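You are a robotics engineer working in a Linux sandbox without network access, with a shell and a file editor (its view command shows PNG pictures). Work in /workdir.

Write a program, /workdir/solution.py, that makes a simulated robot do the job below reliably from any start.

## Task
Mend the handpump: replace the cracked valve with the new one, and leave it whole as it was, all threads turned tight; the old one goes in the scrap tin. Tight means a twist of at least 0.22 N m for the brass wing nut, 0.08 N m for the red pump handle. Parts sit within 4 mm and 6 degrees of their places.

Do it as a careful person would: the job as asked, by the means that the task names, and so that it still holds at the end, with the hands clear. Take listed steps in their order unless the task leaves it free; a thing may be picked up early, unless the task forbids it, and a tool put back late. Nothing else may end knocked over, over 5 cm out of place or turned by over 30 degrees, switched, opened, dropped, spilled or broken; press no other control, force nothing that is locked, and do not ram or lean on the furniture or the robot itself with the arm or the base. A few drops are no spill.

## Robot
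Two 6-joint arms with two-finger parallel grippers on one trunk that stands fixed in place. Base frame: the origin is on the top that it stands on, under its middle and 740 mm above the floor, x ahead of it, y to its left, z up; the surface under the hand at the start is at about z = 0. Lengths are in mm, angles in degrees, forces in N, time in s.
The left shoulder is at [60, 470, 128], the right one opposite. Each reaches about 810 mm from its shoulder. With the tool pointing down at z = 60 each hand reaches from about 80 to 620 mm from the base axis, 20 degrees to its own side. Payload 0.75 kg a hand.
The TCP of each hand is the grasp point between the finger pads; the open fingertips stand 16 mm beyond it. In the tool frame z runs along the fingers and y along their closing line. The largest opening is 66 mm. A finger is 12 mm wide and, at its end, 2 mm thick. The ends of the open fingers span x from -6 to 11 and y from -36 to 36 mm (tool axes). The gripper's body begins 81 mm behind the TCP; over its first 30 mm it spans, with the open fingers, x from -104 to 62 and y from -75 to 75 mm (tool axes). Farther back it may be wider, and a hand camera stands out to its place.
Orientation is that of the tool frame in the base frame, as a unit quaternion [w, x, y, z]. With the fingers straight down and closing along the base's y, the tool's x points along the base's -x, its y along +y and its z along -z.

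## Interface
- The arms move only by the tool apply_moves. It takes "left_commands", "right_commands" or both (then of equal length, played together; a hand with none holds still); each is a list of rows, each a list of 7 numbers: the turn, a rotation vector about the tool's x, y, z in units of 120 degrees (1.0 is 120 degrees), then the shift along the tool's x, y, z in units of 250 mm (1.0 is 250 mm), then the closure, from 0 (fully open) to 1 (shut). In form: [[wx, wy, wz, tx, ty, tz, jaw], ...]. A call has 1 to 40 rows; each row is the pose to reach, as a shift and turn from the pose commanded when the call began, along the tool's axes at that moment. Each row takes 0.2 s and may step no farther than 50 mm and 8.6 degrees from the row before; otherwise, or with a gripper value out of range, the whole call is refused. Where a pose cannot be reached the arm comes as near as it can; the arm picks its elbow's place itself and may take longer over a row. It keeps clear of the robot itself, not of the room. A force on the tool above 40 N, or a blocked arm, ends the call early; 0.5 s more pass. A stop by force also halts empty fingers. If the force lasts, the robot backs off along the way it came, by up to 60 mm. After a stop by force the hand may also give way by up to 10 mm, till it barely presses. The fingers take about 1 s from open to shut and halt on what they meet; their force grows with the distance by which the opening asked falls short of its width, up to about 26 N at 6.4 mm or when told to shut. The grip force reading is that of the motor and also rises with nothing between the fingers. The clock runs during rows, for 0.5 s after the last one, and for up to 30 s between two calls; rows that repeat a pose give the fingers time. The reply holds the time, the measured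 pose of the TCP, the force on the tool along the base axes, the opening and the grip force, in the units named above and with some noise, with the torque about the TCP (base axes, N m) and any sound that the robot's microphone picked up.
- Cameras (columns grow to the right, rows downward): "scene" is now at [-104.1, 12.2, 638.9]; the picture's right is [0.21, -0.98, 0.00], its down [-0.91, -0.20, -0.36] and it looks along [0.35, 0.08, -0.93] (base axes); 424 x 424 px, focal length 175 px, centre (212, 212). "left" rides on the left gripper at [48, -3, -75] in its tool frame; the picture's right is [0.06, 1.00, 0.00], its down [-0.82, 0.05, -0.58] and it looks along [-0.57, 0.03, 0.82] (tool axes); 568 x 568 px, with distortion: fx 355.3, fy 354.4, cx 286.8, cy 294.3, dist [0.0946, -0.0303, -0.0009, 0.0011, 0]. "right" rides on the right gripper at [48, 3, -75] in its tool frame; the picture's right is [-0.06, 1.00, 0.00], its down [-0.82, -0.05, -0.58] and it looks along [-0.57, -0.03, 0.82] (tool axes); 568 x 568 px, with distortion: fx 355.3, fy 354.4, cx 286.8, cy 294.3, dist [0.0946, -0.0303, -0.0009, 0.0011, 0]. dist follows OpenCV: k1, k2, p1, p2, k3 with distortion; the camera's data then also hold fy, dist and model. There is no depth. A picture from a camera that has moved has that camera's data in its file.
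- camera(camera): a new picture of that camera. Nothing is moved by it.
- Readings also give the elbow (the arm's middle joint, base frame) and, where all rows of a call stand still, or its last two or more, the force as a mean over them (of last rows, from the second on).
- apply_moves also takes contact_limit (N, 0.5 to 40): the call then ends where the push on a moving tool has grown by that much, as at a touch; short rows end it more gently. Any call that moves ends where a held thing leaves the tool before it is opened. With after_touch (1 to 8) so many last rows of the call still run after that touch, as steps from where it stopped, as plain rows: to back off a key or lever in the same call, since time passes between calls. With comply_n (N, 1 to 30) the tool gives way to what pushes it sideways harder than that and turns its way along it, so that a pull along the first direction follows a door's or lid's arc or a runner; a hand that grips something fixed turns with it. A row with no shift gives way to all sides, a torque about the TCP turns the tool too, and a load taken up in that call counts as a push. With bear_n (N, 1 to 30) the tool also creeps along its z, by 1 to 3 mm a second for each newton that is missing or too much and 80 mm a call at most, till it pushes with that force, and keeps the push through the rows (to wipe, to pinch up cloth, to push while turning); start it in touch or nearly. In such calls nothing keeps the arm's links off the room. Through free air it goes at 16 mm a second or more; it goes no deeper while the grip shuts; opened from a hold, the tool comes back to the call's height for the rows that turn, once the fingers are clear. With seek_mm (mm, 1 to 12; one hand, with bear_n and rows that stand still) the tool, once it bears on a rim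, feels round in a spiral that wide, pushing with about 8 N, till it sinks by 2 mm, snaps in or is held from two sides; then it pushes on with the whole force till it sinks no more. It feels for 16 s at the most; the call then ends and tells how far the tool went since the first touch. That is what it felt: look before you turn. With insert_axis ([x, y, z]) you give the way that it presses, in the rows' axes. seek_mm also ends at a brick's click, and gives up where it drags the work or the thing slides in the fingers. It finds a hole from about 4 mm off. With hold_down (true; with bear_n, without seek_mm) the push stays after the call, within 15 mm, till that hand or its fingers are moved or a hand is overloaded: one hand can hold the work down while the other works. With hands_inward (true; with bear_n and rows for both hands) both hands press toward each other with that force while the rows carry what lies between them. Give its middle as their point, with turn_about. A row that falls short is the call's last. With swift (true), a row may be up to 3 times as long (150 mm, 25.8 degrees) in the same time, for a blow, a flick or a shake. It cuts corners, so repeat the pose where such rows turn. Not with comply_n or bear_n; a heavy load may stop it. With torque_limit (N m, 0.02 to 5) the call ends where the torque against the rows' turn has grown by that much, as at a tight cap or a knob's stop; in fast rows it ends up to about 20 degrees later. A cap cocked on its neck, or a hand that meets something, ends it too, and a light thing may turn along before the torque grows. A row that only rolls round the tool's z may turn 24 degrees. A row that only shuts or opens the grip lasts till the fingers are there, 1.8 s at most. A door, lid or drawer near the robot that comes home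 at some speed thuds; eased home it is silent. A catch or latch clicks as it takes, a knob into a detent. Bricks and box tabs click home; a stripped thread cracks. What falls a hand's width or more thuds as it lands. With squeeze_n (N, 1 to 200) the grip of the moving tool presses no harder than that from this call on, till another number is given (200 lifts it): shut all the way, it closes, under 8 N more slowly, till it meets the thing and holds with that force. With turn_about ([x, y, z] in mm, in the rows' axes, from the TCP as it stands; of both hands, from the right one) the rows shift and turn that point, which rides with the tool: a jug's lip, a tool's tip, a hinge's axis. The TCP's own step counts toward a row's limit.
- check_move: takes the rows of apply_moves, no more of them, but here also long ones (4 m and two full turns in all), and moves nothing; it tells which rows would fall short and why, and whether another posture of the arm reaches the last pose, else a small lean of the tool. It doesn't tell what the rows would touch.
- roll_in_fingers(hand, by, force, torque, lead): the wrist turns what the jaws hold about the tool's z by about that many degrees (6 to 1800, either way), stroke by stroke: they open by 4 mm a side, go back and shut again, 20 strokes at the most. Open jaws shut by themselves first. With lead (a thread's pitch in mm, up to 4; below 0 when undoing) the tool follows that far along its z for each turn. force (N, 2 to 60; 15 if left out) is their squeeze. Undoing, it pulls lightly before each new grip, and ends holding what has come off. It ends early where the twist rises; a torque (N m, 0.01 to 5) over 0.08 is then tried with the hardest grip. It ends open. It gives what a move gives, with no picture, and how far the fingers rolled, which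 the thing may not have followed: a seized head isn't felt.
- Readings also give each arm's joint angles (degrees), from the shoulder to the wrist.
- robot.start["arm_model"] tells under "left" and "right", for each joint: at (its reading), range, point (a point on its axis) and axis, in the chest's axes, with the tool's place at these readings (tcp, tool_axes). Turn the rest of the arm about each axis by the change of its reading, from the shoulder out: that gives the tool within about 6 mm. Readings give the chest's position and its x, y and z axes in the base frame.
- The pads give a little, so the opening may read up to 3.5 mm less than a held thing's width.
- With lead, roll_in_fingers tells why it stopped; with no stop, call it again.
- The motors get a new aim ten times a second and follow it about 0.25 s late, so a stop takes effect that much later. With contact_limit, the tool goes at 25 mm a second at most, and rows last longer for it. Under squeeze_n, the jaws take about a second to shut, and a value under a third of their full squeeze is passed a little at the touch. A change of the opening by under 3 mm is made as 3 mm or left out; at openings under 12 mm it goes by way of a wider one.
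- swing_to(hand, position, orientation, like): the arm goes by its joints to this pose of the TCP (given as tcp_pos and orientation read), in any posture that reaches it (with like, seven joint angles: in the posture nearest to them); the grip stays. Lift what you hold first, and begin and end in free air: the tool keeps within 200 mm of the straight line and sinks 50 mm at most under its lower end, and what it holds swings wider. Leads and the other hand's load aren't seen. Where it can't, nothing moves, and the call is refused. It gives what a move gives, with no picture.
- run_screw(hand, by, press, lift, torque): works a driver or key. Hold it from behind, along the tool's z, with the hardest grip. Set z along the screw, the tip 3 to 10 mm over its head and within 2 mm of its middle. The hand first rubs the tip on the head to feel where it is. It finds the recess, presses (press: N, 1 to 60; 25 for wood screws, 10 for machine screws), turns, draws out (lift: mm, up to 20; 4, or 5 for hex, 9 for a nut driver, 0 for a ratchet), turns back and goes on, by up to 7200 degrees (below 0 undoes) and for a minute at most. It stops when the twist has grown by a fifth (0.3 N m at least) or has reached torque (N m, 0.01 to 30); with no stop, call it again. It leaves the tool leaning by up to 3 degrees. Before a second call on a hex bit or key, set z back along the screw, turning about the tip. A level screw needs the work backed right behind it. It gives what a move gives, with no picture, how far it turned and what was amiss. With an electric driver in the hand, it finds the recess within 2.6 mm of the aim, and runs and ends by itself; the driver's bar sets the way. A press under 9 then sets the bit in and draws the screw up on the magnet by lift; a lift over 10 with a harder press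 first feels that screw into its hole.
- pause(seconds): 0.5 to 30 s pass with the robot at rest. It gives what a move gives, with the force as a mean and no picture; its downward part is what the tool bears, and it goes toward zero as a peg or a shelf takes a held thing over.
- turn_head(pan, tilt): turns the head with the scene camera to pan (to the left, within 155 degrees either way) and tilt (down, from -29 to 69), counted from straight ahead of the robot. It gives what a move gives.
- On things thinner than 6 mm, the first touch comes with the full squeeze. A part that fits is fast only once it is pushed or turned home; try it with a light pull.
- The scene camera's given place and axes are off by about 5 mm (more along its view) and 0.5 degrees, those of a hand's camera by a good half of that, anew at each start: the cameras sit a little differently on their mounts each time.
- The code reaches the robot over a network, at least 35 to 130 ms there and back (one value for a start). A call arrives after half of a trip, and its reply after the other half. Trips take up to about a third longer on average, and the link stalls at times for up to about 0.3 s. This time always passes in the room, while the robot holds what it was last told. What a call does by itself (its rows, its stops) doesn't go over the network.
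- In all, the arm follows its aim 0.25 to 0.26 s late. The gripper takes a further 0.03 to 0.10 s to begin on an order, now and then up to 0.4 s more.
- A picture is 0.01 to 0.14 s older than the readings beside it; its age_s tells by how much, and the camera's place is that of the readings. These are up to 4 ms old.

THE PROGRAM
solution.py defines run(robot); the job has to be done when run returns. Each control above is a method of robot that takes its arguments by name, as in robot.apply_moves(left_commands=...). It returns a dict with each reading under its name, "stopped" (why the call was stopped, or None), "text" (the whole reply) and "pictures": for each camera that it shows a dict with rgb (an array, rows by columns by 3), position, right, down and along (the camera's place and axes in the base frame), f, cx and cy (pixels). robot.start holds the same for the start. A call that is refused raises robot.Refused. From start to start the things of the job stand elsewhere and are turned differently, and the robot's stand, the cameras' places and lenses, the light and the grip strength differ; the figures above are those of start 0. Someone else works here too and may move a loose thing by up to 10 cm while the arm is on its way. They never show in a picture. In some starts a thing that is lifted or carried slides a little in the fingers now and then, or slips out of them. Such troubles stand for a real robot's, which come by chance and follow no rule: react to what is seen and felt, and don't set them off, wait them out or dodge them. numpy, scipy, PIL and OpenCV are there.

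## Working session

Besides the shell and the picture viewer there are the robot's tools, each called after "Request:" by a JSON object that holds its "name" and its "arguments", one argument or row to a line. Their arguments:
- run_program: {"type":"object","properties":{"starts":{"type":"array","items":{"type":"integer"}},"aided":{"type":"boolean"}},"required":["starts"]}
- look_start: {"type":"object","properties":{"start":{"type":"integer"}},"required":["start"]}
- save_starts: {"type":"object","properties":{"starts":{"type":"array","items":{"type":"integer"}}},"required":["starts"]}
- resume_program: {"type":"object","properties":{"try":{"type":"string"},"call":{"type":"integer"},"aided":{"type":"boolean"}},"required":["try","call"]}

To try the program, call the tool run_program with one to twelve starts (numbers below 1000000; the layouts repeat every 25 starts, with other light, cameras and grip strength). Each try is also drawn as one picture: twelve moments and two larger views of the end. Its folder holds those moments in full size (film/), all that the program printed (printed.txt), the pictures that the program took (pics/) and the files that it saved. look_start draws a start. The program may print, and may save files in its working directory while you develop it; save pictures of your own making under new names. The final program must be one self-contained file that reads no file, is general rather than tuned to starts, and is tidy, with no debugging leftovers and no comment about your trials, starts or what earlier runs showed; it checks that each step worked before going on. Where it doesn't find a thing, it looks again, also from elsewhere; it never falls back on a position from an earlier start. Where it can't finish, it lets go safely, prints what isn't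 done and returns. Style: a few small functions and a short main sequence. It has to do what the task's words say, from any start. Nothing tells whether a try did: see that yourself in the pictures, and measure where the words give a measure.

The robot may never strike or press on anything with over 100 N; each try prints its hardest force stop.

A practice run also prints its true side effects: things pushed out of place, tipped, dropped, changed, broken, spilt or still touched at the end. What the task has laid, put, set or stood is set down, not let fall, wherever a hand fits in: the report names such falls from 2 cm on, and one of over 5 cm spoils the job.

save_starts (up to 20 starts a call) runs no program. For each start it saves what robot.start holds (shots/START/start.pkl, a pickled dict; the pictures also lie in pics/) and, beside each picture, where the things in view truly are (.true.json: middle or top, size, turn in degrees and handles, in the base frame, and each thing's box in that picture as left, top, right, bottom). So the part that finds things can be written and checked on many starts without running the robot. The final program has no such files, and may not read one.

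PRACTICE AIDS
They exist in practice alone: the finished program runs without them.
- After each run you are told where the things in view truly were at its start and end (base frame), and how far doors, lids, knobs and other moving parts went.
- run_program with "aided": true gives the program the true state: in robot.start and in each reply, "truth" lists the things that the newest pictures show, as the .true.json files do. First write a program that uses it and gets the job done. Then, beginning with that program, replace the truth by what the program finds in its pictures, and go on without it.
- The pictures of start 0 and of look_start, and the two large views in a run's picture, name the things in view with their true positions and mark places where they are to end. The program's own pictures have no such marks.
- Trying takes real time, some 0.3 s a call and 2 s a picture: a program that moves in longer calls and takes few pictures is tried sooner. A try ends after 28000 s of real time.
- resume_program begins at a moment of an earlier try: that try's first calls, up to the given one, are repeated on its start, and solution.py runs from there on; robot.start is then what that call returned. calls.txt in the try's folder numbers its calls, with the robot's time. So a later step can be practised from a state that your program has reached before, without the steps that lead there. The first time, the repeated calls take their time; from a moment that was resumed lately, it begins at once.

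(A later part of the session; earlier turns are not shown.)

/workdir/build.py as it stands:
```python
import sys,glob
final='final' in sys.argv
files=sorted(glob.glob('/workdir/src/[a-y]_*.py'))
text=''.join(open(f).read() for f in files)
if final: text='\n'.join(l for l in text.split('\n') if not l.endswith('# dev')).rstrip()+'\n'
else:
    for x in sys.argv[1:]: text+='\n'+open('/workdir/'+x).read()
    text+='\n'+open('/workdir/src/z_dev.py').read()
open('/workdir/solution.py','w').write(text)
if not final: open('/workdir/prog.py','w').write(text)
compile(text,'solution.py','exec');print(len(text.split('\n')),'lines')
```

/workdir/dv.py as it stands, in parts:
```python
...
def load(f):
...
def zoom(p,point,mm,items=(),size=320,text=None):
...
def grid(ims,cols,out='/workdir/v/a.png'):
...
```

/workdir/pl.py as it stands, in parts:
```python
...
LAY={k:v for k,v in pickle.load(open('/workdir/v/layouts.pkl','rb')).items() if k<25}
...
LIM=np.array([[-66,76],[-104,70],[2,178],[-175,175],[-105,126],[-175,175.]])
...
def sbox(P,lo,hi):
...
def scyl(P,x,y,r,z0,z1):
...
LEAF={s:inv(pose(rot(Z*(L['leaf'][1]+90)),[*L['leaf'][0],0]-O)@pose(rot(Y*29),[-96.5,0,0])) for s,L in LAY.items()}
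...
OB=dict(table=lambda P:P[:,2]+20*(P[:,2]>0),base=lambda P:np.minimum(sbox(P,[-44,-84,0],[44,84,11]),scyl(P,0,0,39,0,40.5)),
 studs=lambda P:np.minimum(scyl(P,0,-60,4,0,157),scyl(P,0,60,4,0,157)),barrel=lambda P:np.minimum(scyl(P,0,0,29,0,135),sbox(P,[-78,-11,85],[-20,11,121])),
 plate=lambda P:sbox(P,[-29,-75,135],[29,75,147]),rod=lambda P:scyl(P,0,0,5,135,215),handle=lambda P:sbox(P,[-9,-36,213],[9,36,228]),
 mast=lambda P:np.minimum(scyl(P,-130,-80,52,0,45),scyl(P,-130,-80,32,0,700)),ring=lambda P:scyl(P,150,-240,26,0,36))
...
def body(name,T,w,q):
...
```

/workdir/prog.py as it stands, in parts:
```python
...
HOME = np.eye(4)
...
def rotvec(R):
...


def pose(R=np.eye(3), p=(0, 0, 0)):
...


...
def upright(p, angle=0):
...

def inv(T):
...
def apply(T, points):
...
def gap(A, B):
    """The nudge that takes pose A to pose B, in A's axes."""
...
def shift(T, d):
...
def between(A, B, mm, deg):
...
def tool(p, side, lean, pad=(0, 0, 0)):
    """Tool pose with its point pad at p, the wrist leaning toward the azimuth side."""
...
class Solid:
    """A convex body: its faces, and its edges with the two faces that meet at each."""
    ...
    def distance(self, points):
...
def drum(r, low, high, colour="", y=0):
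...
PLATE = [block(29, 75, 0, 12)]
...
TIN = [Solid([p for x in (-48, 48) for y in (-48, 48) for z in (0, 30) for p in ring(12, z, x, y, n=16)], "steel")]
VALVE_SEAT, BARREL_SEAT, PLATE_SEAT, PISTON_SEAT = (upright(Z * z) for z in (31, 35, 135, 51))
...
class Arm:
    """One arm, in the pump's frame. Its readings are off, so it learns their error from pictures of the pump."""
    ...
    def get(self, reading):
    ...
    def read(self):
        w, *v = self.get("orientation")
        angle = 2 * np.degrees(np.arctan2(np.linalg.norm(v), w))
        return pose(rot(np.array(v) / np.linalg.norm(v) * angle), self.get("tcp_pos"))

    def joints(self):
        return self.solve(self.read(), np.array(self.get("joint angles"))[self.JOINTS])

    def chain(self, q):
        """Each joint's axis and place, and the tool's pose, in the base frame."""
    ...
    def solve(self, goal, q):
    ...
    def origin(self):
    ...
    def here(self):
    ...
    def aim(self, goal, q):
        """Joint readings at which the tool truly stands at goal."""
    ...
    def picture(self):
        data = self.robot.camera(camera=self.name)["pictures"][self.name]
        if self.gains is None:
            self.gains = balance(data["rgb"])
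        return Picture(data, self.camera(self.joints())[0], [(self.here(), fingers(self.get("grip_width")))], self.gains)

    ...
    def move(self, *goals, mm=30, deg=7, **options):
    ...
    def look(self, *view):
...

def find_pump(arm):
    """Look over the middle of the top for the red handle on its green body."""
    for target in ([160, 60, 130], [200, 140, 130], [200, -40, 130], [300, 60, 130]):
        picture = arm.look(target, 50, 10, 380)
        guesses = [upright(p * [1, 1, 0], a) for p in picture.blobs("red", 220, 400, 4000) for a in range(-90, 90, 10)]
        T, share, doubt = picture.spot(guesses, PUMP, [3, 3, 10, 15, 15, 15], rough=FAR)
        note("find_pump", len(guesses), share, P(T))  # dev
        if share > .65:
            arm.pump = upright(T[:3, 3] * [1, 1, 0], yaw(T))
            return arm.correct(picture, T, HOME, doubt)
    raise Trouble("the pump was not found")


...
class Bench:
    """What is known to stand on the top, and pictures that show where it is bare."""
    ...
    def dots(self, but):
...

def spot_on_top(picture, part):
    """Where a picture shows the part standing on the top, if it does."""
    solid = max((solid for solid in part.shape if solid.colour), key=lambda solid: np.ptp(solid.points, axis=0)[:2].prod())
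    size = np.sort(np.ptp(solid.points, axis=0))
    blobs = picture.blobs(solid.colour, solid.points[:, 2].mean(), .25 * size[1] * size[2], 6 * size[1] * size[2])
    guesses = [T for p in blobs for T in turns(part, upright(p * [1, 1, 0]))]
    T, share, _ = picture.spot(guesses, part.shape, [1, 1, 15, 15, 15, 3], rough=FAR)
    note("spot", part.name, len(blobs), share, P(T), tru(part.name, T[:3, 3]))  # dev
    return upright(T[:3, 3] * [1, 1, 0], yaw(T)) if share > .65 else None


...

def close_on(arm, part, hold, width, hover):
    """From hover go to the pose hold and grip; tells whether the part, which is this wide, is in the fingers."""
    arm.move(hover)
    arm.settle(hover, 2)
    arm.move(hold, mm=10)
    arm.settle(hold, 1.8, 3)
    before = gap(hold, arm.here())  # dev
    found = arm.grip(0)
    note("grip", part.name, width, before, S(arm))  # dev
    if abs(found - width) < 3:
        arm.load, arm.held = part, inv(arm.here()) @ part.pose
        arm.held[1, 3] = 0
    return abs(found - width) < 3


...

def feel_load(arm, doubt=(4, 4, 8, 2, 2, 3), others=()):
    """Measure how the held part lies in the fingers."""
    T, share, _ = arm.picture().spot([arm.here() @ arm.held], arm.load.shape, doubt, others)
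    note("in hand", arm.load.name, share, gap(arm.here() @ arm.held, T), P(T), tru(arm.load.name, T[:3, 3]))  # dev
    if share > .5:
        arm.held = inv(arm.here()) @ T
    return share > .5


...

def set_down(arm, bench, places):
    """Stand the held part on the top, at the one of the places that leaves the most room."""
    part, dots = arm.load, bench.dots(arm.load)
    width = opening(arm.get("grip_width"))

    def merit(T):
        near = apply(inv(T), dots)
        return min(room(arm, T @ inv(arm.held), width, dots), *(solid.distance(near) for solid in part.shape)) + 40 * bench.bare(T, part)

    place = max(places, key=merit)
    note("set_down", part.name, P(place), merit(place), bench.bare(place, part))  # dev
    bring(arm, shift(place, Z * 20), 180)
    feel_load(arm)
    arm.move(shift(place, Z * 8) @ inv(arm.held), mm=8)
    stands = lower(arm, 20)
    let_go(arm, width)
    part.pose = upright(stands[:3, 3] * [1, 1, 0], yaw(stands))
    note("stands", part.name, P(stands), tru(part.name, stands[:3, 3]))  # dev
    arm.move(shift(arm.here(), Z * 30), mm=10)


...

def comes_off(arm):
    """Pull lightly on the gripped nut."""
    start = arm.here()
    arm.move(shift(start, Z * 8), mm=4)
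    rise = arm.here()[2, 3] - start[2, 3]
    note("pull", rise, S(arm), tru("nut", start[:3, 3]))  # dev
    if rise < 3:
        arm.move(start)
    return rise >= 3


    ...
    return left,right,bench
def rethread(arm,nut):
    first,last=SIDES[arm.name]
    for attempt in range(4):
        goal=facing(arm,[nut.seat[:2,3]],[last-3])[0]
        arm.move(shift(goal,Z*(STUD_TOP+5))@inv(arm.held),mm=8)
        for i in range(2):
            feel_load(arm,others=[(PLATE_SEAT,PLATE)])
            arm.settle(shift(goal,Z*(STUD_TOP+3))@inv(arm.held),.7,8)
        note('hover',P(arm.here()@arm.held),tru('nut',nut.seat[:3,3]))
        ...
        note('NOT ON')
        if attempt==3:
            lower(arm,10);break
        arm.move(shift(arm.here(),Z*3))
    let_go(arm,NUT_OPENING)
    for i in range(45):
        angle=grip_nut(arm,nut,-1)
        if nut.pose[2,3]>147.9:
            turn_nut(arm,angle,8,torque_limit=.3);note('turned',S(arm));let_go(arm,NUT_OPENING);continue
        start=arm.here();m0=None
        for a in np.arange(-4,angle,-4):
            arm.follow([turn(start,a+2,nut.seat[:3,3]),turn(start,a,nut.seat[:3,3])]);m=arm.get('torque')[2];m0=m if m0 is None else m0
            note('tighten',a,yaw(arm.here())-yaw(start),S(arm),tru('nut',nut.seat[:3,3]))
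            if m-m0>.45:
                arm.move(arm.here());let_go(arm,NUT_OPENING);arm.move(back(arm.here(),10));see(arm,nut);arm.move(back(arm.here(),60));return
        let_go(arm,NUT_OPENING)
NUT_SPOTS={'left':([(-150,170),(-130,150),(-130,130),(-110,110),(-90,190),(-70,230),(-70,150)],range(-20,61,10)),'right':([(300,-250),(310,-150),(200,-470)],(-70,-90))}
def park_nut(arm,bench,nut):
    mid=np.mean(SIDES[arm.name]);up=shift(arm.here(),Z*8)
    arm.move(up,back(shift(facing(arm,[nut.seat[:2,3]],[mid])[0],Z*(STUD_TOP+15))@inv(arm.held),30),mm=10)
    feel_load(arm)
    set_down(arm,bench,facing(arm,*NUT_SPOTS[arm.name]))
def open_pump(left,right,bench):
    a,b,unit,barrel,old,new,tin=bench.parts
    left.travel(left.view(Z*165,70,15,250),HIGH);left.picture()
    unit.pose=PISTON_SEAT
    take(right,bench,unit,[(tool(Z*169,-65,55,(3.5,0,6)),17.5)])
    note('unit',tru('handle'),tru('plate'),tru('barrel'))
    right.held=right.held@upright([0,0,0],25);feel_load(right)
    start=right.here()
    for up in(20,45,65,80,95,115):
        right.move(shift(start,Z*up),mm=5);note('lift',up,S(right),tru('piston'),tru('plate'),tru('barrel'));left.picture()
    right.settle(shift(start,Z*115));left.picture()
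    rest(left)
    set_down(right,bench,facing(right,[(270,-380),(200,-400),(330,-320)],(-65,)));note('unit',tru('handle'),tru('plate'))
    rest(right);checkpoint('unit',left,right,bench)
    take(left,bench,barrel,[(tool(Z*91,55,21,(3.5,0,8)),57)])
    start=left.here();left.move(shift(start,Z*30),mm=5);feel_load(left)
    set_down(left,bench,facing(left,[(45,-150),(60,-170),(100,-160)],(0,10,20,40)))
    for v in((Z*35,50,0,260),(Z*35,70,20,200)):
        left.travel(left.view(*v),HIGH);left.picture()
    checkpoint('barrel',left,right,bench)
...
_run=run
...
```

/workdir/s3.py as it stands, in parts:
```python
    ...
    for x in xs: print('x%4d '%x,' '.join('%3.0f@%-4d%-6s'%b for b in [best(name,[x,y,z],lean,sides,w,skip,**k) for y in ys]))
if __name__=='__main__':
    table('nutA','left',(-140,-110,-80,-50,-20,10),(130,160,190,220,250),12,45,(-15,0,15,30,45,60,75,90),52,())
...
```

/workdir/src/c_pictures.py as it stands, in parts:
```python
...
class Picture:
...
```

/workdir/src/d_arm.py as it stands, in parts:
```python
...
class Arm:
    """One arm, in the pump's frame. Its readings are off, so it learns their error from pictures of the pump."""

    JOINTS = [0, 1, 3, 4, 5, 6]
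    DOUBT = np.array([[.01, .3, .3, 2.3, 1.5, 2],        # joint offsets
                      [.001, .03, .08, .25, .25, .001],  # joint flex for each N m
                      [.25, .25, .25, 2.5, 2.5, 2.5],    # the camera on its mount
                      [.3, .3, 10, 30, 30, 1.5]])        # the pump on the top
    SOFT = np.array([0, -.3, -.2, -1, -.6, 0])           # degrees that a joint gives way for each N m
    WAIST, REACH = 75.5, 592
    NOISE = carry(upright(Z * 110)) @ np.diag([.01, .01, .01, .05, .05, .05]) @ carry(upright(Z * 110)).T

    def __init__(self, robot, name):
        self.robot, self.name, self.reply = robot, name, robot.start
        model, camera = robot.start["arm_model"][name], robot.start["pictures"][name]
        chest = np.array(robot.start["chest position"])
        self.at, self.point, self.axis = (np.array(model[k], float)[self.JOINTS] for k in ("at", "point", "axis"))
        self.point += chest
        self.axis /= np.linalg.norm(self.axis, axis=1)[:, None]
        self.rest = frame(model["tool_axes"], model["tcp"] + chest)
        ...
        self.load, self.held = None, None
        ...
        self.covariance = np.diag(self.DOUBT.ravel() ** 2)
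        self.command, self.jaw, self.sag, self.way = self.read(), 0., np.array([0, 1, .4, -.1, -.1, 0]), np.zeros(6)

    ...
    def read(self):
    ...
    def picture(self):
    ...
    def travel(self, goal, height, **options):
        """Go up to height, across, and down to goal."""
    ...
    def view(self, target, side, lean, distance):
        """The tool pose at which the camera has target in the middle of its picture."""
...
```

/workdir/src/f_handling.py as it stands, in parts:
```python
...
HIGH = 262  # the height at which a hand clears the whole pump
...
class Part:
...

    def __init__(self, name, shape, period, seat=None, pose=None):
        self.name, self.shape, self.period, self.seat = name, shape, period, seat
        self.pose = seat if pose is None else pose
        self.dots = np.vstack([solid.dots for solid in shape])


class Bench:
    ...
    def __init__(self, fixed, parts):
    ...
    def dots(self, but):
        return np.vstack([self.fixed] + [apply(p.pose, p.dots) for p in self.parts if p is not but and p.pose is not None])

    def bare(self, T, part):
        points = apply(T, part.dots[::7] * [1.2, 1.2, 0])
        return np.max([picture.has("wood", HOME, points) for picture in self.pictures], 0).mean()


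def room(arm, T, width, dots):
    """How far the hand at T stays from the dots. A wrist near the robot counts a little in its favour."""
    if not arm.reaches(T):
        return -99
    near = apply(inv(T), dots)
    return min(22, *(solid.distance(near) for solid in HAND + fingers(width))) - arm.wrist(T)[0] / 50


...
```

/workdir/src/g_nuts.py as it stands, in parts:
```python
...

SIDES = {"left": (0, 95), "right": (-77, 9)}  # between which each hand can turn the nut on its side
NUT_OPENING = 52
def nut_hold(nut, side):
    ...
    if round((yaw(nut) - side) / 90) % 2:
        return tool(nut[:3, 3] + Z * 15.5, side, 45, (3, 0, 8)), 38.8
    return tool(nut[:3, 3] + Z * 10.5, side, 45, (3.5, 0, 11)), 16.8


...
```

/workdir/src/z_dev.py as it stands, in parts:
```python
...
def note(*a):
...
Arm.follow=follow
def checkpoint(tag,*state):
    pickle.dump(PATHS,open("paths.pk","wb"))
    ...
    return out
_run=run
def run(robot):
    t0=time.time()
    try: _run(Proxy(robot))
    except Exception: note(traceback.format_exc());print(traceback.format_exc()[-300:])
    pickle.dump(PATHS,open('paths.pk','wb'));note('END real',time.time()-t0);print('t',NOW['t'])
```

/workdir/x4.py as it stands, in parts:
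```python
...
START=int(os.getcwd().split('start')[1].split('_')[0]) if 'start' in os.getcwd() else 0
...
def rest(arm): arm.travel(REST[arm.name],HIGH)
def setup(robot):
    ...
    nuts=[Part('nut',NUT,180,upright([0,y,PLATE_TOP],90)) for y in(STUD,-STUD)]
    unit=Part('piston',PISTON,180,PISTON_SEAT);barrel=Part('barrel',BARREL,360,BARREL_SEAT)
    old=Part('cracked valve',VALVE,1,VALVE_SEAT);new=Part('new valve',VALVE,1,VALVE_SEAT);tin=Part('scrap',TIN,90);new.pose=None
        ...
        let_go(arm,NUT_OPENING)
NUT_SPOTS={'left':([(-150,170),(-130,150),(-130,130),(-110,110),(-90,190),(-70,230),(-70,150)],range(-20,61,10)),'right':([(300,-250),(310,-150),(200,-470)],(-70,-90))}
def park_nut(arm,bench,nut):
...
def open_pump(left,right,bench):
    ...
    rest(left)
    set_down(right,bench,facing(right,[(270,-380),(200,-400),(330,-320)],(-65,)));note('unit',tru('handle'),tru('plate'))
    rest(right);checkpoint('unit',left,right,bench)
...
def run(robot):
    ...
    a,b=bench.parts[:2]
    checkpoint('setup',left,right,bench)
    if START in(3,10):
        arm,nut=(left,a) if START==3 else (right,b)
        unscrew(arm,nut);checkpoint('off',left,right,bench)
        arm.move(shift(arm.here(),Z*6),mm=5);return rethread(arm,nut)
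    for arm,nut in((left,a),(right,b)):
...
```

```bash
cd /workdir; cat > dry.py <<'E'
# kinematic dry run of prog.run over layouts: python3 dry.py starts... 
import sys,inspect,collections
from pl import *
import prog
S0=dict(s=0,bench=None,want=0,worst={},move={})
def quat(R):
    v=np.radians(rotvec(R));a=np.linalg.norm(v);return [np.cos(a/2),*(v/a*np.sin(a/2))]
def where():
    n=[f.function for f in inspect.stack(0)][::-1];n=[x for x in n if x not in('<module>','run','send','follow','move','where','audit','main','settle','<genexpr>','<lambda>','call')];return '/'.join(n[-3:])
def audit(arm,G,q):
    T=inv(arm.origin())@G;s=S0['s'];Pn,r,n0=body(arm.name,T,arm.get('grip_width'),q);b=S0['bench'];d={}
    own=Pn[:n0];extra=apply(T@arm.held,arm.load.dots[::5]) if arm.load else np.zeros((0,3))
    if arm.load and arm.load.name=='piston': extra=np.vstack([extra,apply(T@arm.held@upright(Z*16,-25),PLATE[0].dots)])
    A=np.vstack([Pn,extra]);R=np.r_[r,np.zeros(len(extra))]
    d['leaf']=(sbox(apply(LEAF[s],A),[0,-210,0],[40,210,303])-R).min()
    for k in('mast','ring'): d[k]=(OB[k](A)-R).min()
    d['bases']=min(scyl(np.vstack([own,extra]),-70,y,90,0,90).min() for y in(390,-550))
    free=arm.load is not None and np.hypot(*((T@arm.held)[:2,3]-(arm.load.seat if arm.load.seat is not None else HOME)[:2,3]))>3
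    B=A if free else Pn;RB=R if free else r
    if not(S0.get('nutwork')): d['studs']=(OB['studs'](B)-RB).min()
    d['base']=(OB['base'](B)-RB).min()
    for p in (b.parts if b else []):
        if p is arm.load or p is S0.get('target') or p.pose is None or any(a.load is p for a in S0['arms']): continue
        Q=apply(inv(p.pose),B);near=np.linalg.norm(Q[:,:2],axis=1)<160
        if near.any(): d[p.name]=min(((Q[near]@so.planes[:,:3].T+so.planes[:,3]).max(1)-RB[near]).min() for so in p.shape)
    for a in S0['arms']:
        if a is not arm:
            o,ro,_=body(a.name,a.here(),66,a.joints());from scipy.spatial import cKDTree
            dd,i=cKDTree(o[::3]).query(Pn[::3]);d['other']=(dd-ro[::3][i]-r[::3]).min()
    d['limit']=np.minimum(q-LIM[:,0],LIM[:,1]-q).min()*3+5
    k=min(d,key=d.get);tag=arm.name[0]+' '+where()+' '+(arm.load.name if arm.load else S0['target'].name if S0.get('target') else '')
    if d[k]<S0['worst'].get((tag,k),(LIMIT,))[0]: S0['worst'][tag,k]=(d[k],s,T[:3,3].round().astype(int).tolist(),np.round(q).astype(int).tolist() if k=='limit' else '')
def send(arm,poses,**o):
    q=arm.joints();n=arm.name+'_';arm.reply=dict(arm.reply)
    for i,G in enumerate(poses):
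        g=gap(arm.command,G);assert np.linalg.norm(g[:3])<8.6 and np.linalg.norm(g[3:])<50
        arm.command=G;q=arm.solve(G,q);S0['rows']+=1
        if np.abs(gap(G,arm.chain(q)[2])).max()>1: print('unreachable',S0['s'],where(),(G[:3,3]-O).round())
        if np.linalg.norm(g)>1.5: audit(arm,G,q)
    arm.reply[n+'tcp_pos']=G[:3,3];arm.reply[n+'orientation']=quat(G[:3,:3]);arm.reply[n+'joint angles']=np.insert(q,2,0)
    arm.reply[n+'grip_width']=S0['want'] if arm.jaw==1 and not arm.load else arm.get('grip_width') if arm.jaw==1 else 66*(1-arm.jaw)
Arm.send=send;Arm.SOFT=np.zeros(6)
def fol(arm,path,**o):
    q=arm.joints();poses=[arm.command]
    for T in path:
        q=arm.aim(T,q);q[0]=min(q[0],arm.WAIST+1);poses+=between(poses[-1],arm.chain(q)[2],45,8.5)
    send(arm,poses[1:]);return 'torque' if 'torque_limit' in o and arm.load.pose[2,3]<147.1 else None
Arm.follow=fol;Arm.settle=lambda *a,**k:None
class Pic:
    def has(s,c,T,p):
        p=apply(T,p)+Z*2;return 1.*((OB['ring'](p)>0)&(sbox(apply(LEAF[S0['s']],p),[0,-210,-9],[300,210,303])>0))
Arm.picture=lambda a:Pic();Arm.learn=lambda *a,**k:True
def patch(name,f): setattr(prog,name,f)
_init=Arm.__init__
def init(a,*x): _init(a,*x);a.pump=pose(p=O);S0['arms'].append(a)
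Arm.__init__=init
_b=Bench.__init__
def binit(b,*x): _b(b,*x);S0['bench']=b
Bench.__init__=binit
patch('find_pump',lambda a:a.look([160,60,130]-O,50,10,380))
def spot(p,part):
    L=LAY[S0['s']]
    if part.pose is not None: return part.pose
    if 'valve' in part.name: return upright([*S0['move'].get('valve',L['valve'][0]),0]-O)
    t=L['tin'] or LAY[0]['tin'];return upright([*t[0],0]-O,t[1])
patch('spot_on_top',spot)
def see(arm,part,*a,**k):
    if 'nut' in part.name and part.pose[2,3]>100: part.pose[2,3]+=(1.5 if S0['bench'].parts[5].pose[2,3]<20 and not S0.get('back') else -1.5);part.pose[2,3]=max(part.pose[2,3],147)
    return True
patch('see',see);patch('feel_load',lambda *a,**k:True)
def comes_off(arm): return not S0.get('back') and S0['bench'].parts[5].pose[2,3]<20 and arm.load.pose[2,3]>154.5
patch('comes_off',comes_off)
_c=prog.close_on
def close_on(arm,part,hold,width,*a): S0['want']=width;return _c(arm,part,hold,width,*a)
patch('close_on',close_on)
def wrapf(name,key,val):
    f=getattr(prog,name,None)
    def call(*a,**k):
        old=S0.get(key);S0[key]=val(a)
        try: return f(*a,**k)
        finally: S0[key]=old
    if f: patch(name,call)
wrapf('take','target',lambda a:a[2]);wrapf('set_down','target',lambda a:a[0].load)
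for n in('unscrew','park_nut','rethread','screw_on','start_nut','tighten'): wrapf(n,'nutwork',lambda a:1);wrapf(n,'target',lambda a:a[0].load or [x for x in a if isinstance(x,Part)][0])
def lower(arm,most):
    T=arm.here()@arm.held;s=arm.load.seat;floor=(155 if 'nut' in arm.load.name else s[2,3]) if np.hypot(*(T[:2,3]-s[:2,3]))<5 else 0
    if 'nut' in arm.load.name and floor: S0['back']=1
    arm.move(shift(arm.here(),Z*(floor-T[2,3])));return arm.here()@arm.held
patch('lower',lower);patch('checkpoint',lambda *a:None)
if hasattr(prog,'dry_patches'): prog.dry_patches(patch,S0)
LIMIT=12
if __name__=='__main__':
    for s in map(int,sys.argv[1:]):
        S0.update(s=s,bench=None,arms=[],rows=0,back=0);prog.START=s if 'K' in prog.os.environ else 0
        try: prog._run(Rb)
        except Trouble as t: print(s,'TROUBLE',t)
    for (tag,k),v in S0['worst'].items(): print(tag,'|',k,'%.0f'%v[0],'s%d'%v[1],*v[2:])
E
time python3 dry.py 0 5 10 2>&1 | tail -60
```

```text
l look_out/travel/fol  | limit 7 s0 [-2, 179, 262] [75, -23, 107, -4, 100, -45]
l unscrew/grip_nut/fol nut | piston 8 s0 [11, 61, 185] 
l close_on/close_on/fol nut | piston 4 s0 [4, 60, 179] 
l unscrew/turn_nut/fol nut | piston 9 s0 [3, 61, 179] 
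r unscrew/grip_nut/fol nut | piston 0 s0 [10, -58, 182] 
r close_on/close_on/fol nut | piston 4 s0 [4, -60, 172] 
r unscrew/turn_nut/fol nut | piston -3 s0 [3, -59, 175] 
r park_nut/fol nut | piston -3 s0 [5, -59, 184] 
r open_pump/set_down/fol piston | nut 8 s0 [201, -403, 183] 
r set_down/lower/fol piston | nut 4 s0 [201, -403, 175] 
l close_on/close_on/fol barrel | studs 9 s5 [0, 0, 135] 
l open_pump/fol barrel | studs 12 s0 [0, 0, 139] 
real	0m16.243s
user	0m25.491s
sys	0m0.128s
```

```bash
cd /workdir; python3 - <<'E'
p='/workdir/src/g_nuts.py';s=open(p).read()
s=s.replace('{"left": (0, 95), "right": (-77, 9)}','{"left": (2, 95), "right": (-80, 7)}').replace('side, 45,','side, 48,');open(p,'w').write(s)
p='/workdir/src/f_handling.py';s=open(p).read()
s=s.replace('''    def __init__(self, name, shape, period, seat=None, pose=None):
        self.name, self.shape, self.period, self.seat = name, shape, period, seat
        self.pose = seat if pose is None else pose
        self.dots = np.vstack([solid.dots for solid in shape])
''','''    def __init__(self, name, shape, period, seat=None, more=()):
        self.name, self.shape, self.period, self.seat, self.pose = name, shape, period, seat, seat
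        self.bulk = Solid(np.vstack([solid.points for solid in [*shape, *more]]))
''')
s=s.replace('apply(p.pose, p.dots)','apply(p.pose, p.bulk.dots)').replace('part.dots[::7]','part.bulk.dots[::7]')
s=s.replace('''        near = apply(inv(T), dots)
        return min(room(arm, T @ inv(arm.held), width, dots), *(solid.distance(near) for solid in part.shape)) + 40 * bench.bare(T, part)
''','''        return min(room(arm, T @ inv(arm.held), width, dots), part.bulk.distance(apply(inv(T), dots))) + 40 * bench.bare(T, part)
''')
open(p,'w').write(s)
p='/workdir/x4.py';s=open(p).read()
s=s.replace("PISTON,180,PISTON_SEAT)","PISTON,180,PISTON_SEAT,[drum(80,16,28)])").replace("[(300,-250),(310,-150),(200,-470)]","[(300,-250),(320,-150),(330,-470)]").replace("[(270,-380),(200,-400),(330,-320)]","[(270,-380),(330,-320)]")
s=s.replace("    checkpoint('setup',left,right,bench)\n","""    checkpoint('setup',left,right,bench)
    if START==3:
        right.travel(tool((200,-200,280),-90,0),HIGH);left.travel(left.view((200,-200,380),110,50,300),HIGH);left.picture();note('OTHER',right.here().ravel())
        right.move(tool((200,-200,280),-160,0));left.picture();note('OTHER',right.here().ravel());rest(right);rest(left)
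""")
open(p,'w').write(s)
p='/workdir/dry.py';s=open(p).read()
s=s.replace("arm.load.dots[::5]","np.vstack([x.dots for x in arm.load.shape])[::5]");open(p,'w').write(s)
E
python3 build.py x4.py;K=1 python3 dry.py 5 3 10 2>&1 | tail -30
```

```text
934 lines
l look_out/travel/fol  | limit 7 s5 [-2, 179, 262] [75, -23, 107, -4, 100, -45]
l close_on/close_on/fol nut | piston 6 s3 [4, 60, 179] 
l unscrew/grip_nut/fol nut | piston 10 s3 [11, 61, 184] 
l unscrew/turn_nut/fol nut | piston 11 s3 [4, 61, 179] 
r close_on/close_on/fol nut | limit 11 s5 [1, -64, 179] [74, 3, 109, 41, 29, -55]
r unscrew/turn_nut/fol nut | piston -1 s5 [4, -60, 179] 
r unscrew/grip_nut/fol nut | piston 4 s5 [11, -59, 182] 
r close_on/close_on/fol nut | piston 2 s10 [4, -60, 170] 
r park_nut/fol nut | piston -3 s5 [4, -60, 187] 
l close_on/close_on/fol barrel | studs 9 s5 [0, 0, 135] 
l open_pump/fol barrel | studs 12 s5 [0, 0, 139] 
l rethread/turn_nut/fol nut | piston 10 s3 [4, 60, 166] 
l rethread/fol nut | piston 8 s3 [4, 60, 170] 
r fol nut | piston -3 s10 [4, -60, 185] 
r rethread/fol nut | piston -1 s10 [4, -60, 185] 
r rethread/lower/fol nut | piston 1 s10 [4, -60, 178] 
r rethread/turn_nut/fol nut | piston 5 s10 [4, -60, 174] 
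r rethread/turn_nut/fol nut | limit 11 s10 [1, -64, 166] [74, 4, 110, 44, 28, -59]
r rethread/grip_nut/fol nut | piston 6 s10 [11, -59, 177] 
```

Request:
{"name": "run_program", "arguments": {
  "starts": [0,5,3,10],
  "aided": true
}}

```text
start 0: the program ran to its end; ended at 74 s after 52 calls; force stops 0; side effects: none; picture: runs/023_start0/film.png
truly, at the start (base frame, mm): new valve middle [65.0, 251.0, 11.0], turned -73.0 degrees; pump barrel middle [105.0, 80.0, 85.0], turned -90.0 degrees; pump head plate middle [130.0, 80.0, 141.0], turned -90.0 degrees; brass wing nut middle [130.0, 140.0, 158.0], turned -90.0 degrees; brass wing nut middle [130.0, 20.0, 158.0], turned -90.0 degrees; red pump handle middle [130.0, 80.0, 215.0], turned -90.0 degrees; cis scrap top [20.0, -144.0, 4.0], turned -77.0 degrees; leaflet middle [411.0, 381.0, 133.0], turned -81.0 degrees; press ring middle [280.0, -160.0, 18.0], turned -98.0 degrees
truly, at the end (base frame, mm): new valve middle [65.0, 251.0, 11.0], turned -73.0 degrees; pump barrel middle [105.0, 80.0, 85.0], turned -90.0 degrees; pump piston middle [130.0, 80.0, 130.0], turned -90.0 degrees; pump head plate middle [130.0, 80.0, 141.0], turned -90.0 degrees; brass wing nut middle [130.0, 140.0, 158.0], turned -90.0 degrees; brass wing nut middle [130.0, 20.0, 158.0], turned -90.0 degrees; red pump handle middle [130.0, 80.0, 215.0], turned -90.0 degrees; cis scrap top [20.0, -144.0, 4.0], turned -77.0 degrees; leaflet middle [411.0, 381.0, 133.0], turned -81.0 degrees; press ring middle [280.0, -160.0, 18.0], turned -98.0 degrees
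',a) for a in state],open('ck_%s.pk'%tag,'wb'))
    ~~~~~~~~~~~^^^^^^^^^^^^^^^^^^^^^^^^^^^^^^^^^^^^^^^^^^^^^^^^^^^^^^^^^^^^^^^^^^^^^^^^^^^^^^^^^^^^^^^^^^^^^^^^^^^^^^^^^^^^^^^^^^^^^^^^^^^^^^^^^^^^^^^
_pickle.PicklingError: Can't pickle <class '<run_path>.Bench'>: import of module '<run_path>' failed

t 74.2

start 5: the program ran to its end; ended at 72 s after 52 calls; force stops 0; side effects: none; picture: runs/023_start5/film.png
truly, at the start (base frame, mm): new valve middle [7.0, 229.0, 11.0], turned -55.0 degrees; pump barrel middle [105.0, 80.0, 85.0], turned -90.0 degrees; pump piston middle [130.0, 80.0, 130.0], turned -90.0 degrees; pump head plate middle [130.0, 80.0, 141.0], turned -90.0 degrees; brass wing nut middle [130.0, 140.0, 158.0], turned -90.0 degrees; brass wing nut middle [130.0, 20.0, 158.0], turned -90.0 degrees; red pump handle middle [130.0, 80.0, 215.0], turned -90.0 degrees; cis scrap top [49.0, -147.0, 4.0], turned -77.0 degrees; leaflet middle [302.0, 281.0, 133.0], turned -92.0 degrees; press ring middle [280.0, -160.0, 18.0], turned -98.0 degrees
truly, at the end (base frame, mm): new valve middle [7.0, 229.0, 11.0], turned -55.0 degrees; pump barrel middle [105.0, 80.0, 85.0], turned -90.0 degrees; pump piston middle [130.0, 80.0, 130.0], turned -90.0 degrees; pump head plate middle [130.0, 80.0, 141.0], turned -90.0 degrees; brass wing nut middle [130.0, 140.0, 158.0], turned -90.0 degrees; brass wing nut middle [130.0, 20.0, 158.0], turned -90.0 degrees; red pump handle middle [130.0, 80.0, 215.0], turned -90.0 degrees; cis scrap top [49.0, -147.0, 4.0], turned -77.0 degrees; leaflet middle [302.0, 281.0, 133.0], turned -92.0 degrees; press ring middle [280.0, -160.0, 18.0], turned -98.0 degrees
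',a) for a in state],open('ck_%s.pk'%tag,'wb'))
    ~~~~~~~~~~~^^^^^^^^^^^^^^^^^^^^^^^^^^^^^^^^^^^^^^^^^^^^^^^^^^^^^^^^^^^^^^^^^^^^^^^^^^^^^^^^^^^^^^^^^^^^^^^^^^^^^^^^^^^^^^^^^^^^^^^^^^^^^^^^^^^^^^^
_pickle.PicklingError: Can't pickle <class '<run_path>.Bench'>: import of module '<run_path>' failed

t 71.8

start 3: the program ran to its end; ended at 70 s after 52 calls; force stops 0; side effects: none; picture: runs/023_start3/film.png
truly, at the start (base frame, mm): new valve middle [39.0, 303.0, 11.0], turned 21.0 degrees; pump barrel middle [105.0, 80.0, 85.0], turned -90.0 degrees; pump piston middle [130.0, 80.0, 130.0], turned -90.0 degrees; pump head plate middle [130.0, 80.0, 141.0], turned -90.0 degrees; brass wing nut middle [130.0, 140.0, 158.0], turned -90.0 degrees; brass wing nut middle [130.0, 20.0, 158.0], turned -90.0 degrees; red pump handle middle [130.0, 80.0, 215.0], turned -90.0 degrees; cis scrap top [113.0, -212.0, 4.0], turned -92.0 degrees; leaflet middle [433.0, 263.0, 133.0], turned -91.0 degrees; press ring middle [280.0, -160.0, 18.0], turned -98.0 degrees; scrap tin middle [113.0, -212.0, 15.0], turned -92.0 degrees
truly, at the end (base frame, mm): new valve middle [39.0, 303.0, 11.0], turned 21.0 degrees; pump barrel middle [105.0, 80.0, 85.0], turned -90.0 degrees; pump piston middle [130.0, 80.0, 130.0], turned -90.0 degrees; pump head plate middle [130.0, 80.0, 141.0], turned -90.0 degrees; brass wing nut middle [130.0, 140.0, 158.0], turned -90.0 degrees; brass wing nut middle [130.0, 20.0, 158.0], turned -90.0 degrees; red pump handle middle [130.0, 80.0, 215.0], turned -90.0 degrees; cis scrap top [113.0, -212.0, 4.0], turned -92.0 degrees; press ring middle [280.0, -160.0, 18.0], turned -98.0 degrees; leaflet middle [433.0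, 263.0, 133.0], turned -91.0 degrees; scrap tin middle [113.0, -212.0, 15.0], turned -92.0 degrees
',a) for a in state],open('ck_%s.pk'%tag,'wb'))
    ~~~~~~~~~~~^^^^^^^^^^^^^^^^^^^^^^^^^^^^^^^^^^^^^^^^^^^^^^^^^^^^^^^^^^^^^^^^^^^^^^^^^^^^^^^^^^^^^^^^^^^^^^^^^^^^^^^^^^^^^^^^^^^^^^^^^^^^^^^^^^^^^^^
_pickle.PicklingError: Can't pickle <class '<run_path>.Bench'>: import of module '<run_path>' failed

t 69.8

start 10: the program ran to its end; ended at 74 s after 52 calls; force stops 0; side effects: none; picture: runs/023_start10/film.png
truly, at the start (base frame, mm): new valve middle [102.0, 193.0, 11.0], turned 76.0 degrees; pump barrel middle [105.0, 80.0, 85.0], turned -90.0 degrees; pump head plate middle [130.0, 80.0, 141.0], turned -90.0 degrees; brass wing nut middle [130.0, 20.0, 158.0], turned -90.0 degrees; red pump handle middle [130.0, 80.0, 215.0], turned -90.0 degrees; cis scrap top [45.0, -156.0, 4.0], turned -98.0 degrees; leaflet middle [337.0, 254.0, 133.0], turned -104.0 degrees; press ring middle [280.0, -160.0, 18.0], turned -98.0 degrees
truly, at the end (base frame, mm): new valve middle [102.0, 193.0, 11.0], turned 76.0 degrees; pump barrel middle [105.0, 80.0, 85.0], turned -90.0 degrees; pump piston middle [130.0, 80.0, 130.0], turned -90.0 degrees; pump head plate middle [130.0, 80.0, 141.0], turned -90.0 degrees; brass wing nut middle [130.0, 140.0, 158.0], turned -90.0 degrees; brass wing nut middle [130.0, 20.0, 158.0], turned -90.0 degrees; red pump handle middle [130.0, 80.0, 215.0], turned -90.0 degrees; cis scrap top [45.0, -156.0, 4.0], turned -98.0 degrees; leaflet middle [337.0, 254.0, 133.0], turned -104.0 degrees; press ring middle [280.0, -160.0, 18.0], turned -98.0 degrees
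',a) for a in state],open('ck_%s.pk'%tag,'wb'))
    ~~~~~~~~~~~^^^^^^^^^^^^^^^^^^^^^^^^^^^^^^^^^^^^^^^^^^^^^^^^^^^^^^^^^^^^^^^^^^^^^^^^^^^^^^^^^^^^^^^^^^^^^^^^^^^^^^^^^^^^^^^^^^^^^^^^^^^^^^^^^^^^^^^
_pickle.PicklingError: Can't pickle <class '<run_path>.Bench'>: import of module '<run_path>' failed

t 73.7
```

```bash
cd /workdir; python3 - <<'E'
p='/workdir/src/z_dev.py';s=open(p).read()
a=s.index('def checkpoint(');b=s.index('_run=run')
s=s[:a]+'''def _module():
    import sys,types
    if __name__!='prog':
        m=types.ModuleType('prog');m.__dict__.update(globals());sys.modules['prog']=m
        for c in(Arm,Part,Bench,Solid,Picture): c.__module__='prog'
Arm.__getstate__=lambda a:{k:v for k,v in a.__dict__.items() if k!='robot'}
Picture.__getstate__=lambda a:{**a.__dict__,'smooth':None,'masks':{'wood':a.masks['wood']}}
def checkpoint(tag,*state):
    note('CHECKPOINT',tag);_module()
    try: pickle.dump(PATHS,open("paths.pk","wb"));pickle.dump(state,open('ck_%s.pk'%tag,'wb'))
    except Exception: note(traceback.format_exc())
def restore(robot,run,start,tag):
    _module();out=pickle.load(open('/workdir/runs/%03d_start%d/ck_%s.pk'%(run,start,tag),'rb'))
    for a in out:
        if isinstance(a,Arm): a.robot=robot
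    return out
'''+s[b:]
s=s.replace("print(traceback.format_exc()[-300:])","print(traceback.format_exc().strip().split('\\n')[-1][:150])")
open(p,'w').write(s)
E
for s in 0 5 3 10; do ./lg 23 $s "spot" 60 | awk '{printf "%s:%s ", $(NF>8?5:4),$0~/valve/?$7:$6}' ; ./lg 23 $s "spot" 150 | grep -v " 0 (" | grep -E " (0\.[7-9]|1\.0)" | sed -E 's/.*\(\[(.*)\] yaw.*T\[[a-z ]*(\[[^]]*\]).*/\1 \2;/' | tr '\n' ' '; echo; done; grep -h STOP runs/023*/log.txt; python3 s1.py | grep -v old
```

```text
valve:0.96 valve:0.97 valve:0.93 valve:0.96 valve:0.96 valve:0.08 4:0.67 3:0.48 0:0 4:0.39 2:0.44 <class: -65.2 171.1 0.7 [-65, 171, 11]; -65.4 172.7 0.7 [-65, 171, 11]; -64.3 172.3 0.8 [-65, 171, 11]; -66. 171.2 0.3 [-65, 171, 11]; -65.4 170.5 0.8 [-65, 171, 11]; 
valve:0.91 valve:0 valve:0.96 hand:out valve:0.95 valve:0.93 valve:0.12 3:0.37 3:0.34 2:0.41 7:0.74 2:0.34 <class: -124.9 147.7 0.3 [-123, 149, 11]; -124.2 149.5 0.4 [-123, 149, 11]; -124.7 148.8 0.4 [-123, 149, 11]; -124.8 148.4 0.3 [-123, 149, 11]; -84.2 -225. -2.6 [-81, -227, 4]; 
valve:0.99 valve:0 valve:0.97 valve:0.90 valve:0.98 valve:0 3:0.86 3:0.32 1:0.53 6:0.88 3:0.58 <class: -93.2 223.7 0.6 [-91, 223, 11]; -91.9 223.6 0.1 [-91, 223, 11]; -92.9 223.2 0.  [-91, 223, 11]; -92.8 224.2 0.3 [-91, 223, 11]; -20.8 -287.7 -4.2 [-17, -292, 4]; -19.6 -287.5 -4.5 [-17, -292, 4]; 
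valve:0.85 valve:0.93 valve:0.80 valve:0.92 valve:0.84 valve:0 4:0.02 1:0.45 1:0.33 7:0.69 2:0.20 <class: -28.3 113.4 0.5 [-28, 113, 11]; -28.2 114.4 0.2 [-28, 113, 11]; -28.4 113.4 0.9 [-28, 113, 11]; -29.2 112.9 0.2 [-28, 113, 11]; -29. 113.3 0.2 [-28, 113, 11]; 
  28.3 c23 STOP left hand out of reach, approached as far as the arm can
runs/023_start0/paths.pk left 15
  j 0 [-0.16  0.    0.39] res 0.23 w 0.00..0.00
  j 1 [ 0.35 -0.1   0.35] res 0.22 w 0.21..8.13
  j 2 [ 0.7  -0.2   0.52] res 0.25 w 3.29..4.76
  j 3 [0.43 0.39 0.28] res 0.18 w -0.43..0.12
  j 4 [0.1  0.55 0.15] res 0.33 w -0.45..0.18
  j 5 [-0.06 11.67  0.35] res 0.32 w -0.00..0.00
runs/023_start0/paths.pk right 12
  j 0 [-0.31  0.    0.16] res 0.34 w 0.00..0.00
  j 1 [ 0.04 -0.08  0.4 ] res 0.20 w 2.01..9.30
  j 2 [-1.    0.17  0.42] res 0.23 w 3.53..4.81
  j 3 [ 0.74 -0.83  0.27] res 0.56 w -0.53..0.07
  j 4 [ 0.1  -2.09  0.03] res 0.22 w -0.35..0.29
  j 5 [ -0.54 -39.32   0.42] res 0.37 w -0.01..0.00
runs/023_start10/paths.pk left 15
  j 0 [-0.06  0.    0.32] res 0.22 w 0.00..0.00
  j 1 [ 0.5  -0.11  0.37] res 0.15 w 0.19..8.08
  j 2 [ 1.12 -0.3   0.49] res 0.23 w 3.31..4.78
  j 3 [0.44 0.74 0.29] res 0.35 w -0.43..0.11
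  j 4 [0.09 0.03 0.14] res 0.21 w -0.46..0.19
  j 5 [-0.04  0.    0.26] res 0.35 w -0.00..-0.00
runs/023_start10/paths.pk right 12
  j 0 [-0.24  0.    0.21] res 0.28 w 0.00..0.00
  j 1 [ 0.02 -0.07  0.44] res 0.17 w 2.10..9.37
  j 2 [-0.05 -0.05  0.6 ] res 0.20 w 3.55..4.79
  j 3 [ 0.76 -0.66  0.27] res 0.51 w -0.53..0.08
  j 4 [ 0.01 -1.48  0.11] res 0.21 w -0.35..0.34
  j 5 [ -0.27 -99.32   0.48] res 0.29 w -0.00..0.00
runs/023_start3/paths.pk left 15
  j 0 [-0.3   0.    0.67] res 0.66 w 0.00..0.00
  j 1 [ 0.32 -0.12  0.48] res 0.24 w 0.17..8.07
  j 2 [ 1.66 -0.39  0.63] res 0.24 w 3.35..4.75
  j 3 [ 0.41 -0.37  0.28] res 0.40 w -0.48..0.06
  j 4 [0.24 0.88 0.03] res 0.54 w -0.48..0.16
  j 5 [  0.07 -79.9    0.64] res 0.36 w -0.00..0.01
runs/023_start3/paths.pk right 12
  j 0 [-0.38  0.    0.14] res 0.35 w 0.00..0.00
  j 1 [ 0.37 -0.13  0.54] res 0.25 w 2.19..9.52
  j 2 [ 0.03 -0.05  0.45] res 0.38 w 3.52..4.78
  j 3 [ 0.8  -0.67  0.18] res 0.44 w -0.52..0.12
  j 4 [ 0.12 -1.72  0.01] res 0.23 w -0.32..0.34
  j 5 [-0.42 75.45  0.4 ] res 0.30 w -0.00..0.00
runs/023_start5/paths.pk left 14
  j 0 [-0.19  0.    0.19] res 0.28 w 0.00..0.00
  j 1 [ 0.73 -0.17  0.42] res 0.26 w 0.22..8.13
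  j 2 [ 1.18 -0.32  0.78] res 0.24 w 3.33..4.75
  j 3 [ 0.48 -1.25  0.18] res 0.80 w -0.45..0.12
  j 4 [ 0.1  -0.77  0.2 ] res 0.25 w -0.43..0.17
  j 5 [-0.36  0.    0.53] res 0.35 w -0.00..0.00
runs/023_start5/paths.pk right 12
  j 0 [-0.27  0.    0.27] res 0.26 w 0.00..0.00
  j 1 [-0.02 -0.06  0.47] res 0.22 w 2.08..9.30
  j 2 [ 0.41 -0.15  0.57] res 0.22 w 3.57..4.79
  j 3 [ 0.63 -0.7   0.16] res 0.41 w -0.54..0.07
  j 4 [ 0.06 -0.89  0.1 ] res 0.23 w -0.36..0.29
  j 5 [ -0.36 -41.47   0.4 ] res 0.28 w -0.00..0.00
```

```bash
cd /workdir; sed -i 's/SOFT = np.array(\[0, -.3, -.2, -1, -.6, 0\])  /SOFT = np.array([0, -.11, -.2, -.6, -.6, 0])/; s/np.array(\[0, 1, .4, -.1, -.1, 0\])/np.array([0, .35, .7, .5, .1, 0])/' src/d_arm.py; python3 build.py x4.py; cat > s7.py <<'E'
from dv import *
ims=[]
for s in (0,5,3,10):
    fs=sorted(glob.glob(f'runs/023_start{s}/p0*.pkl'))[-5:]
    for f in (fs[0],fs[1],fs[3],fs[4]):
        p=load(f);t=[t for t in p.d['truth'] if 'scrap' in t['name']][0];c=np.array([*(t.get('top') or t['centre'])[:2],0])-[130,80,0]
        T=upright(c,t['yaw']);ims.append(zoom(p,c+Z*15,260,[(T,TIN)],size=330))
grid(ims,4)
E
python3 s7.py
```

```text
940 lines
```

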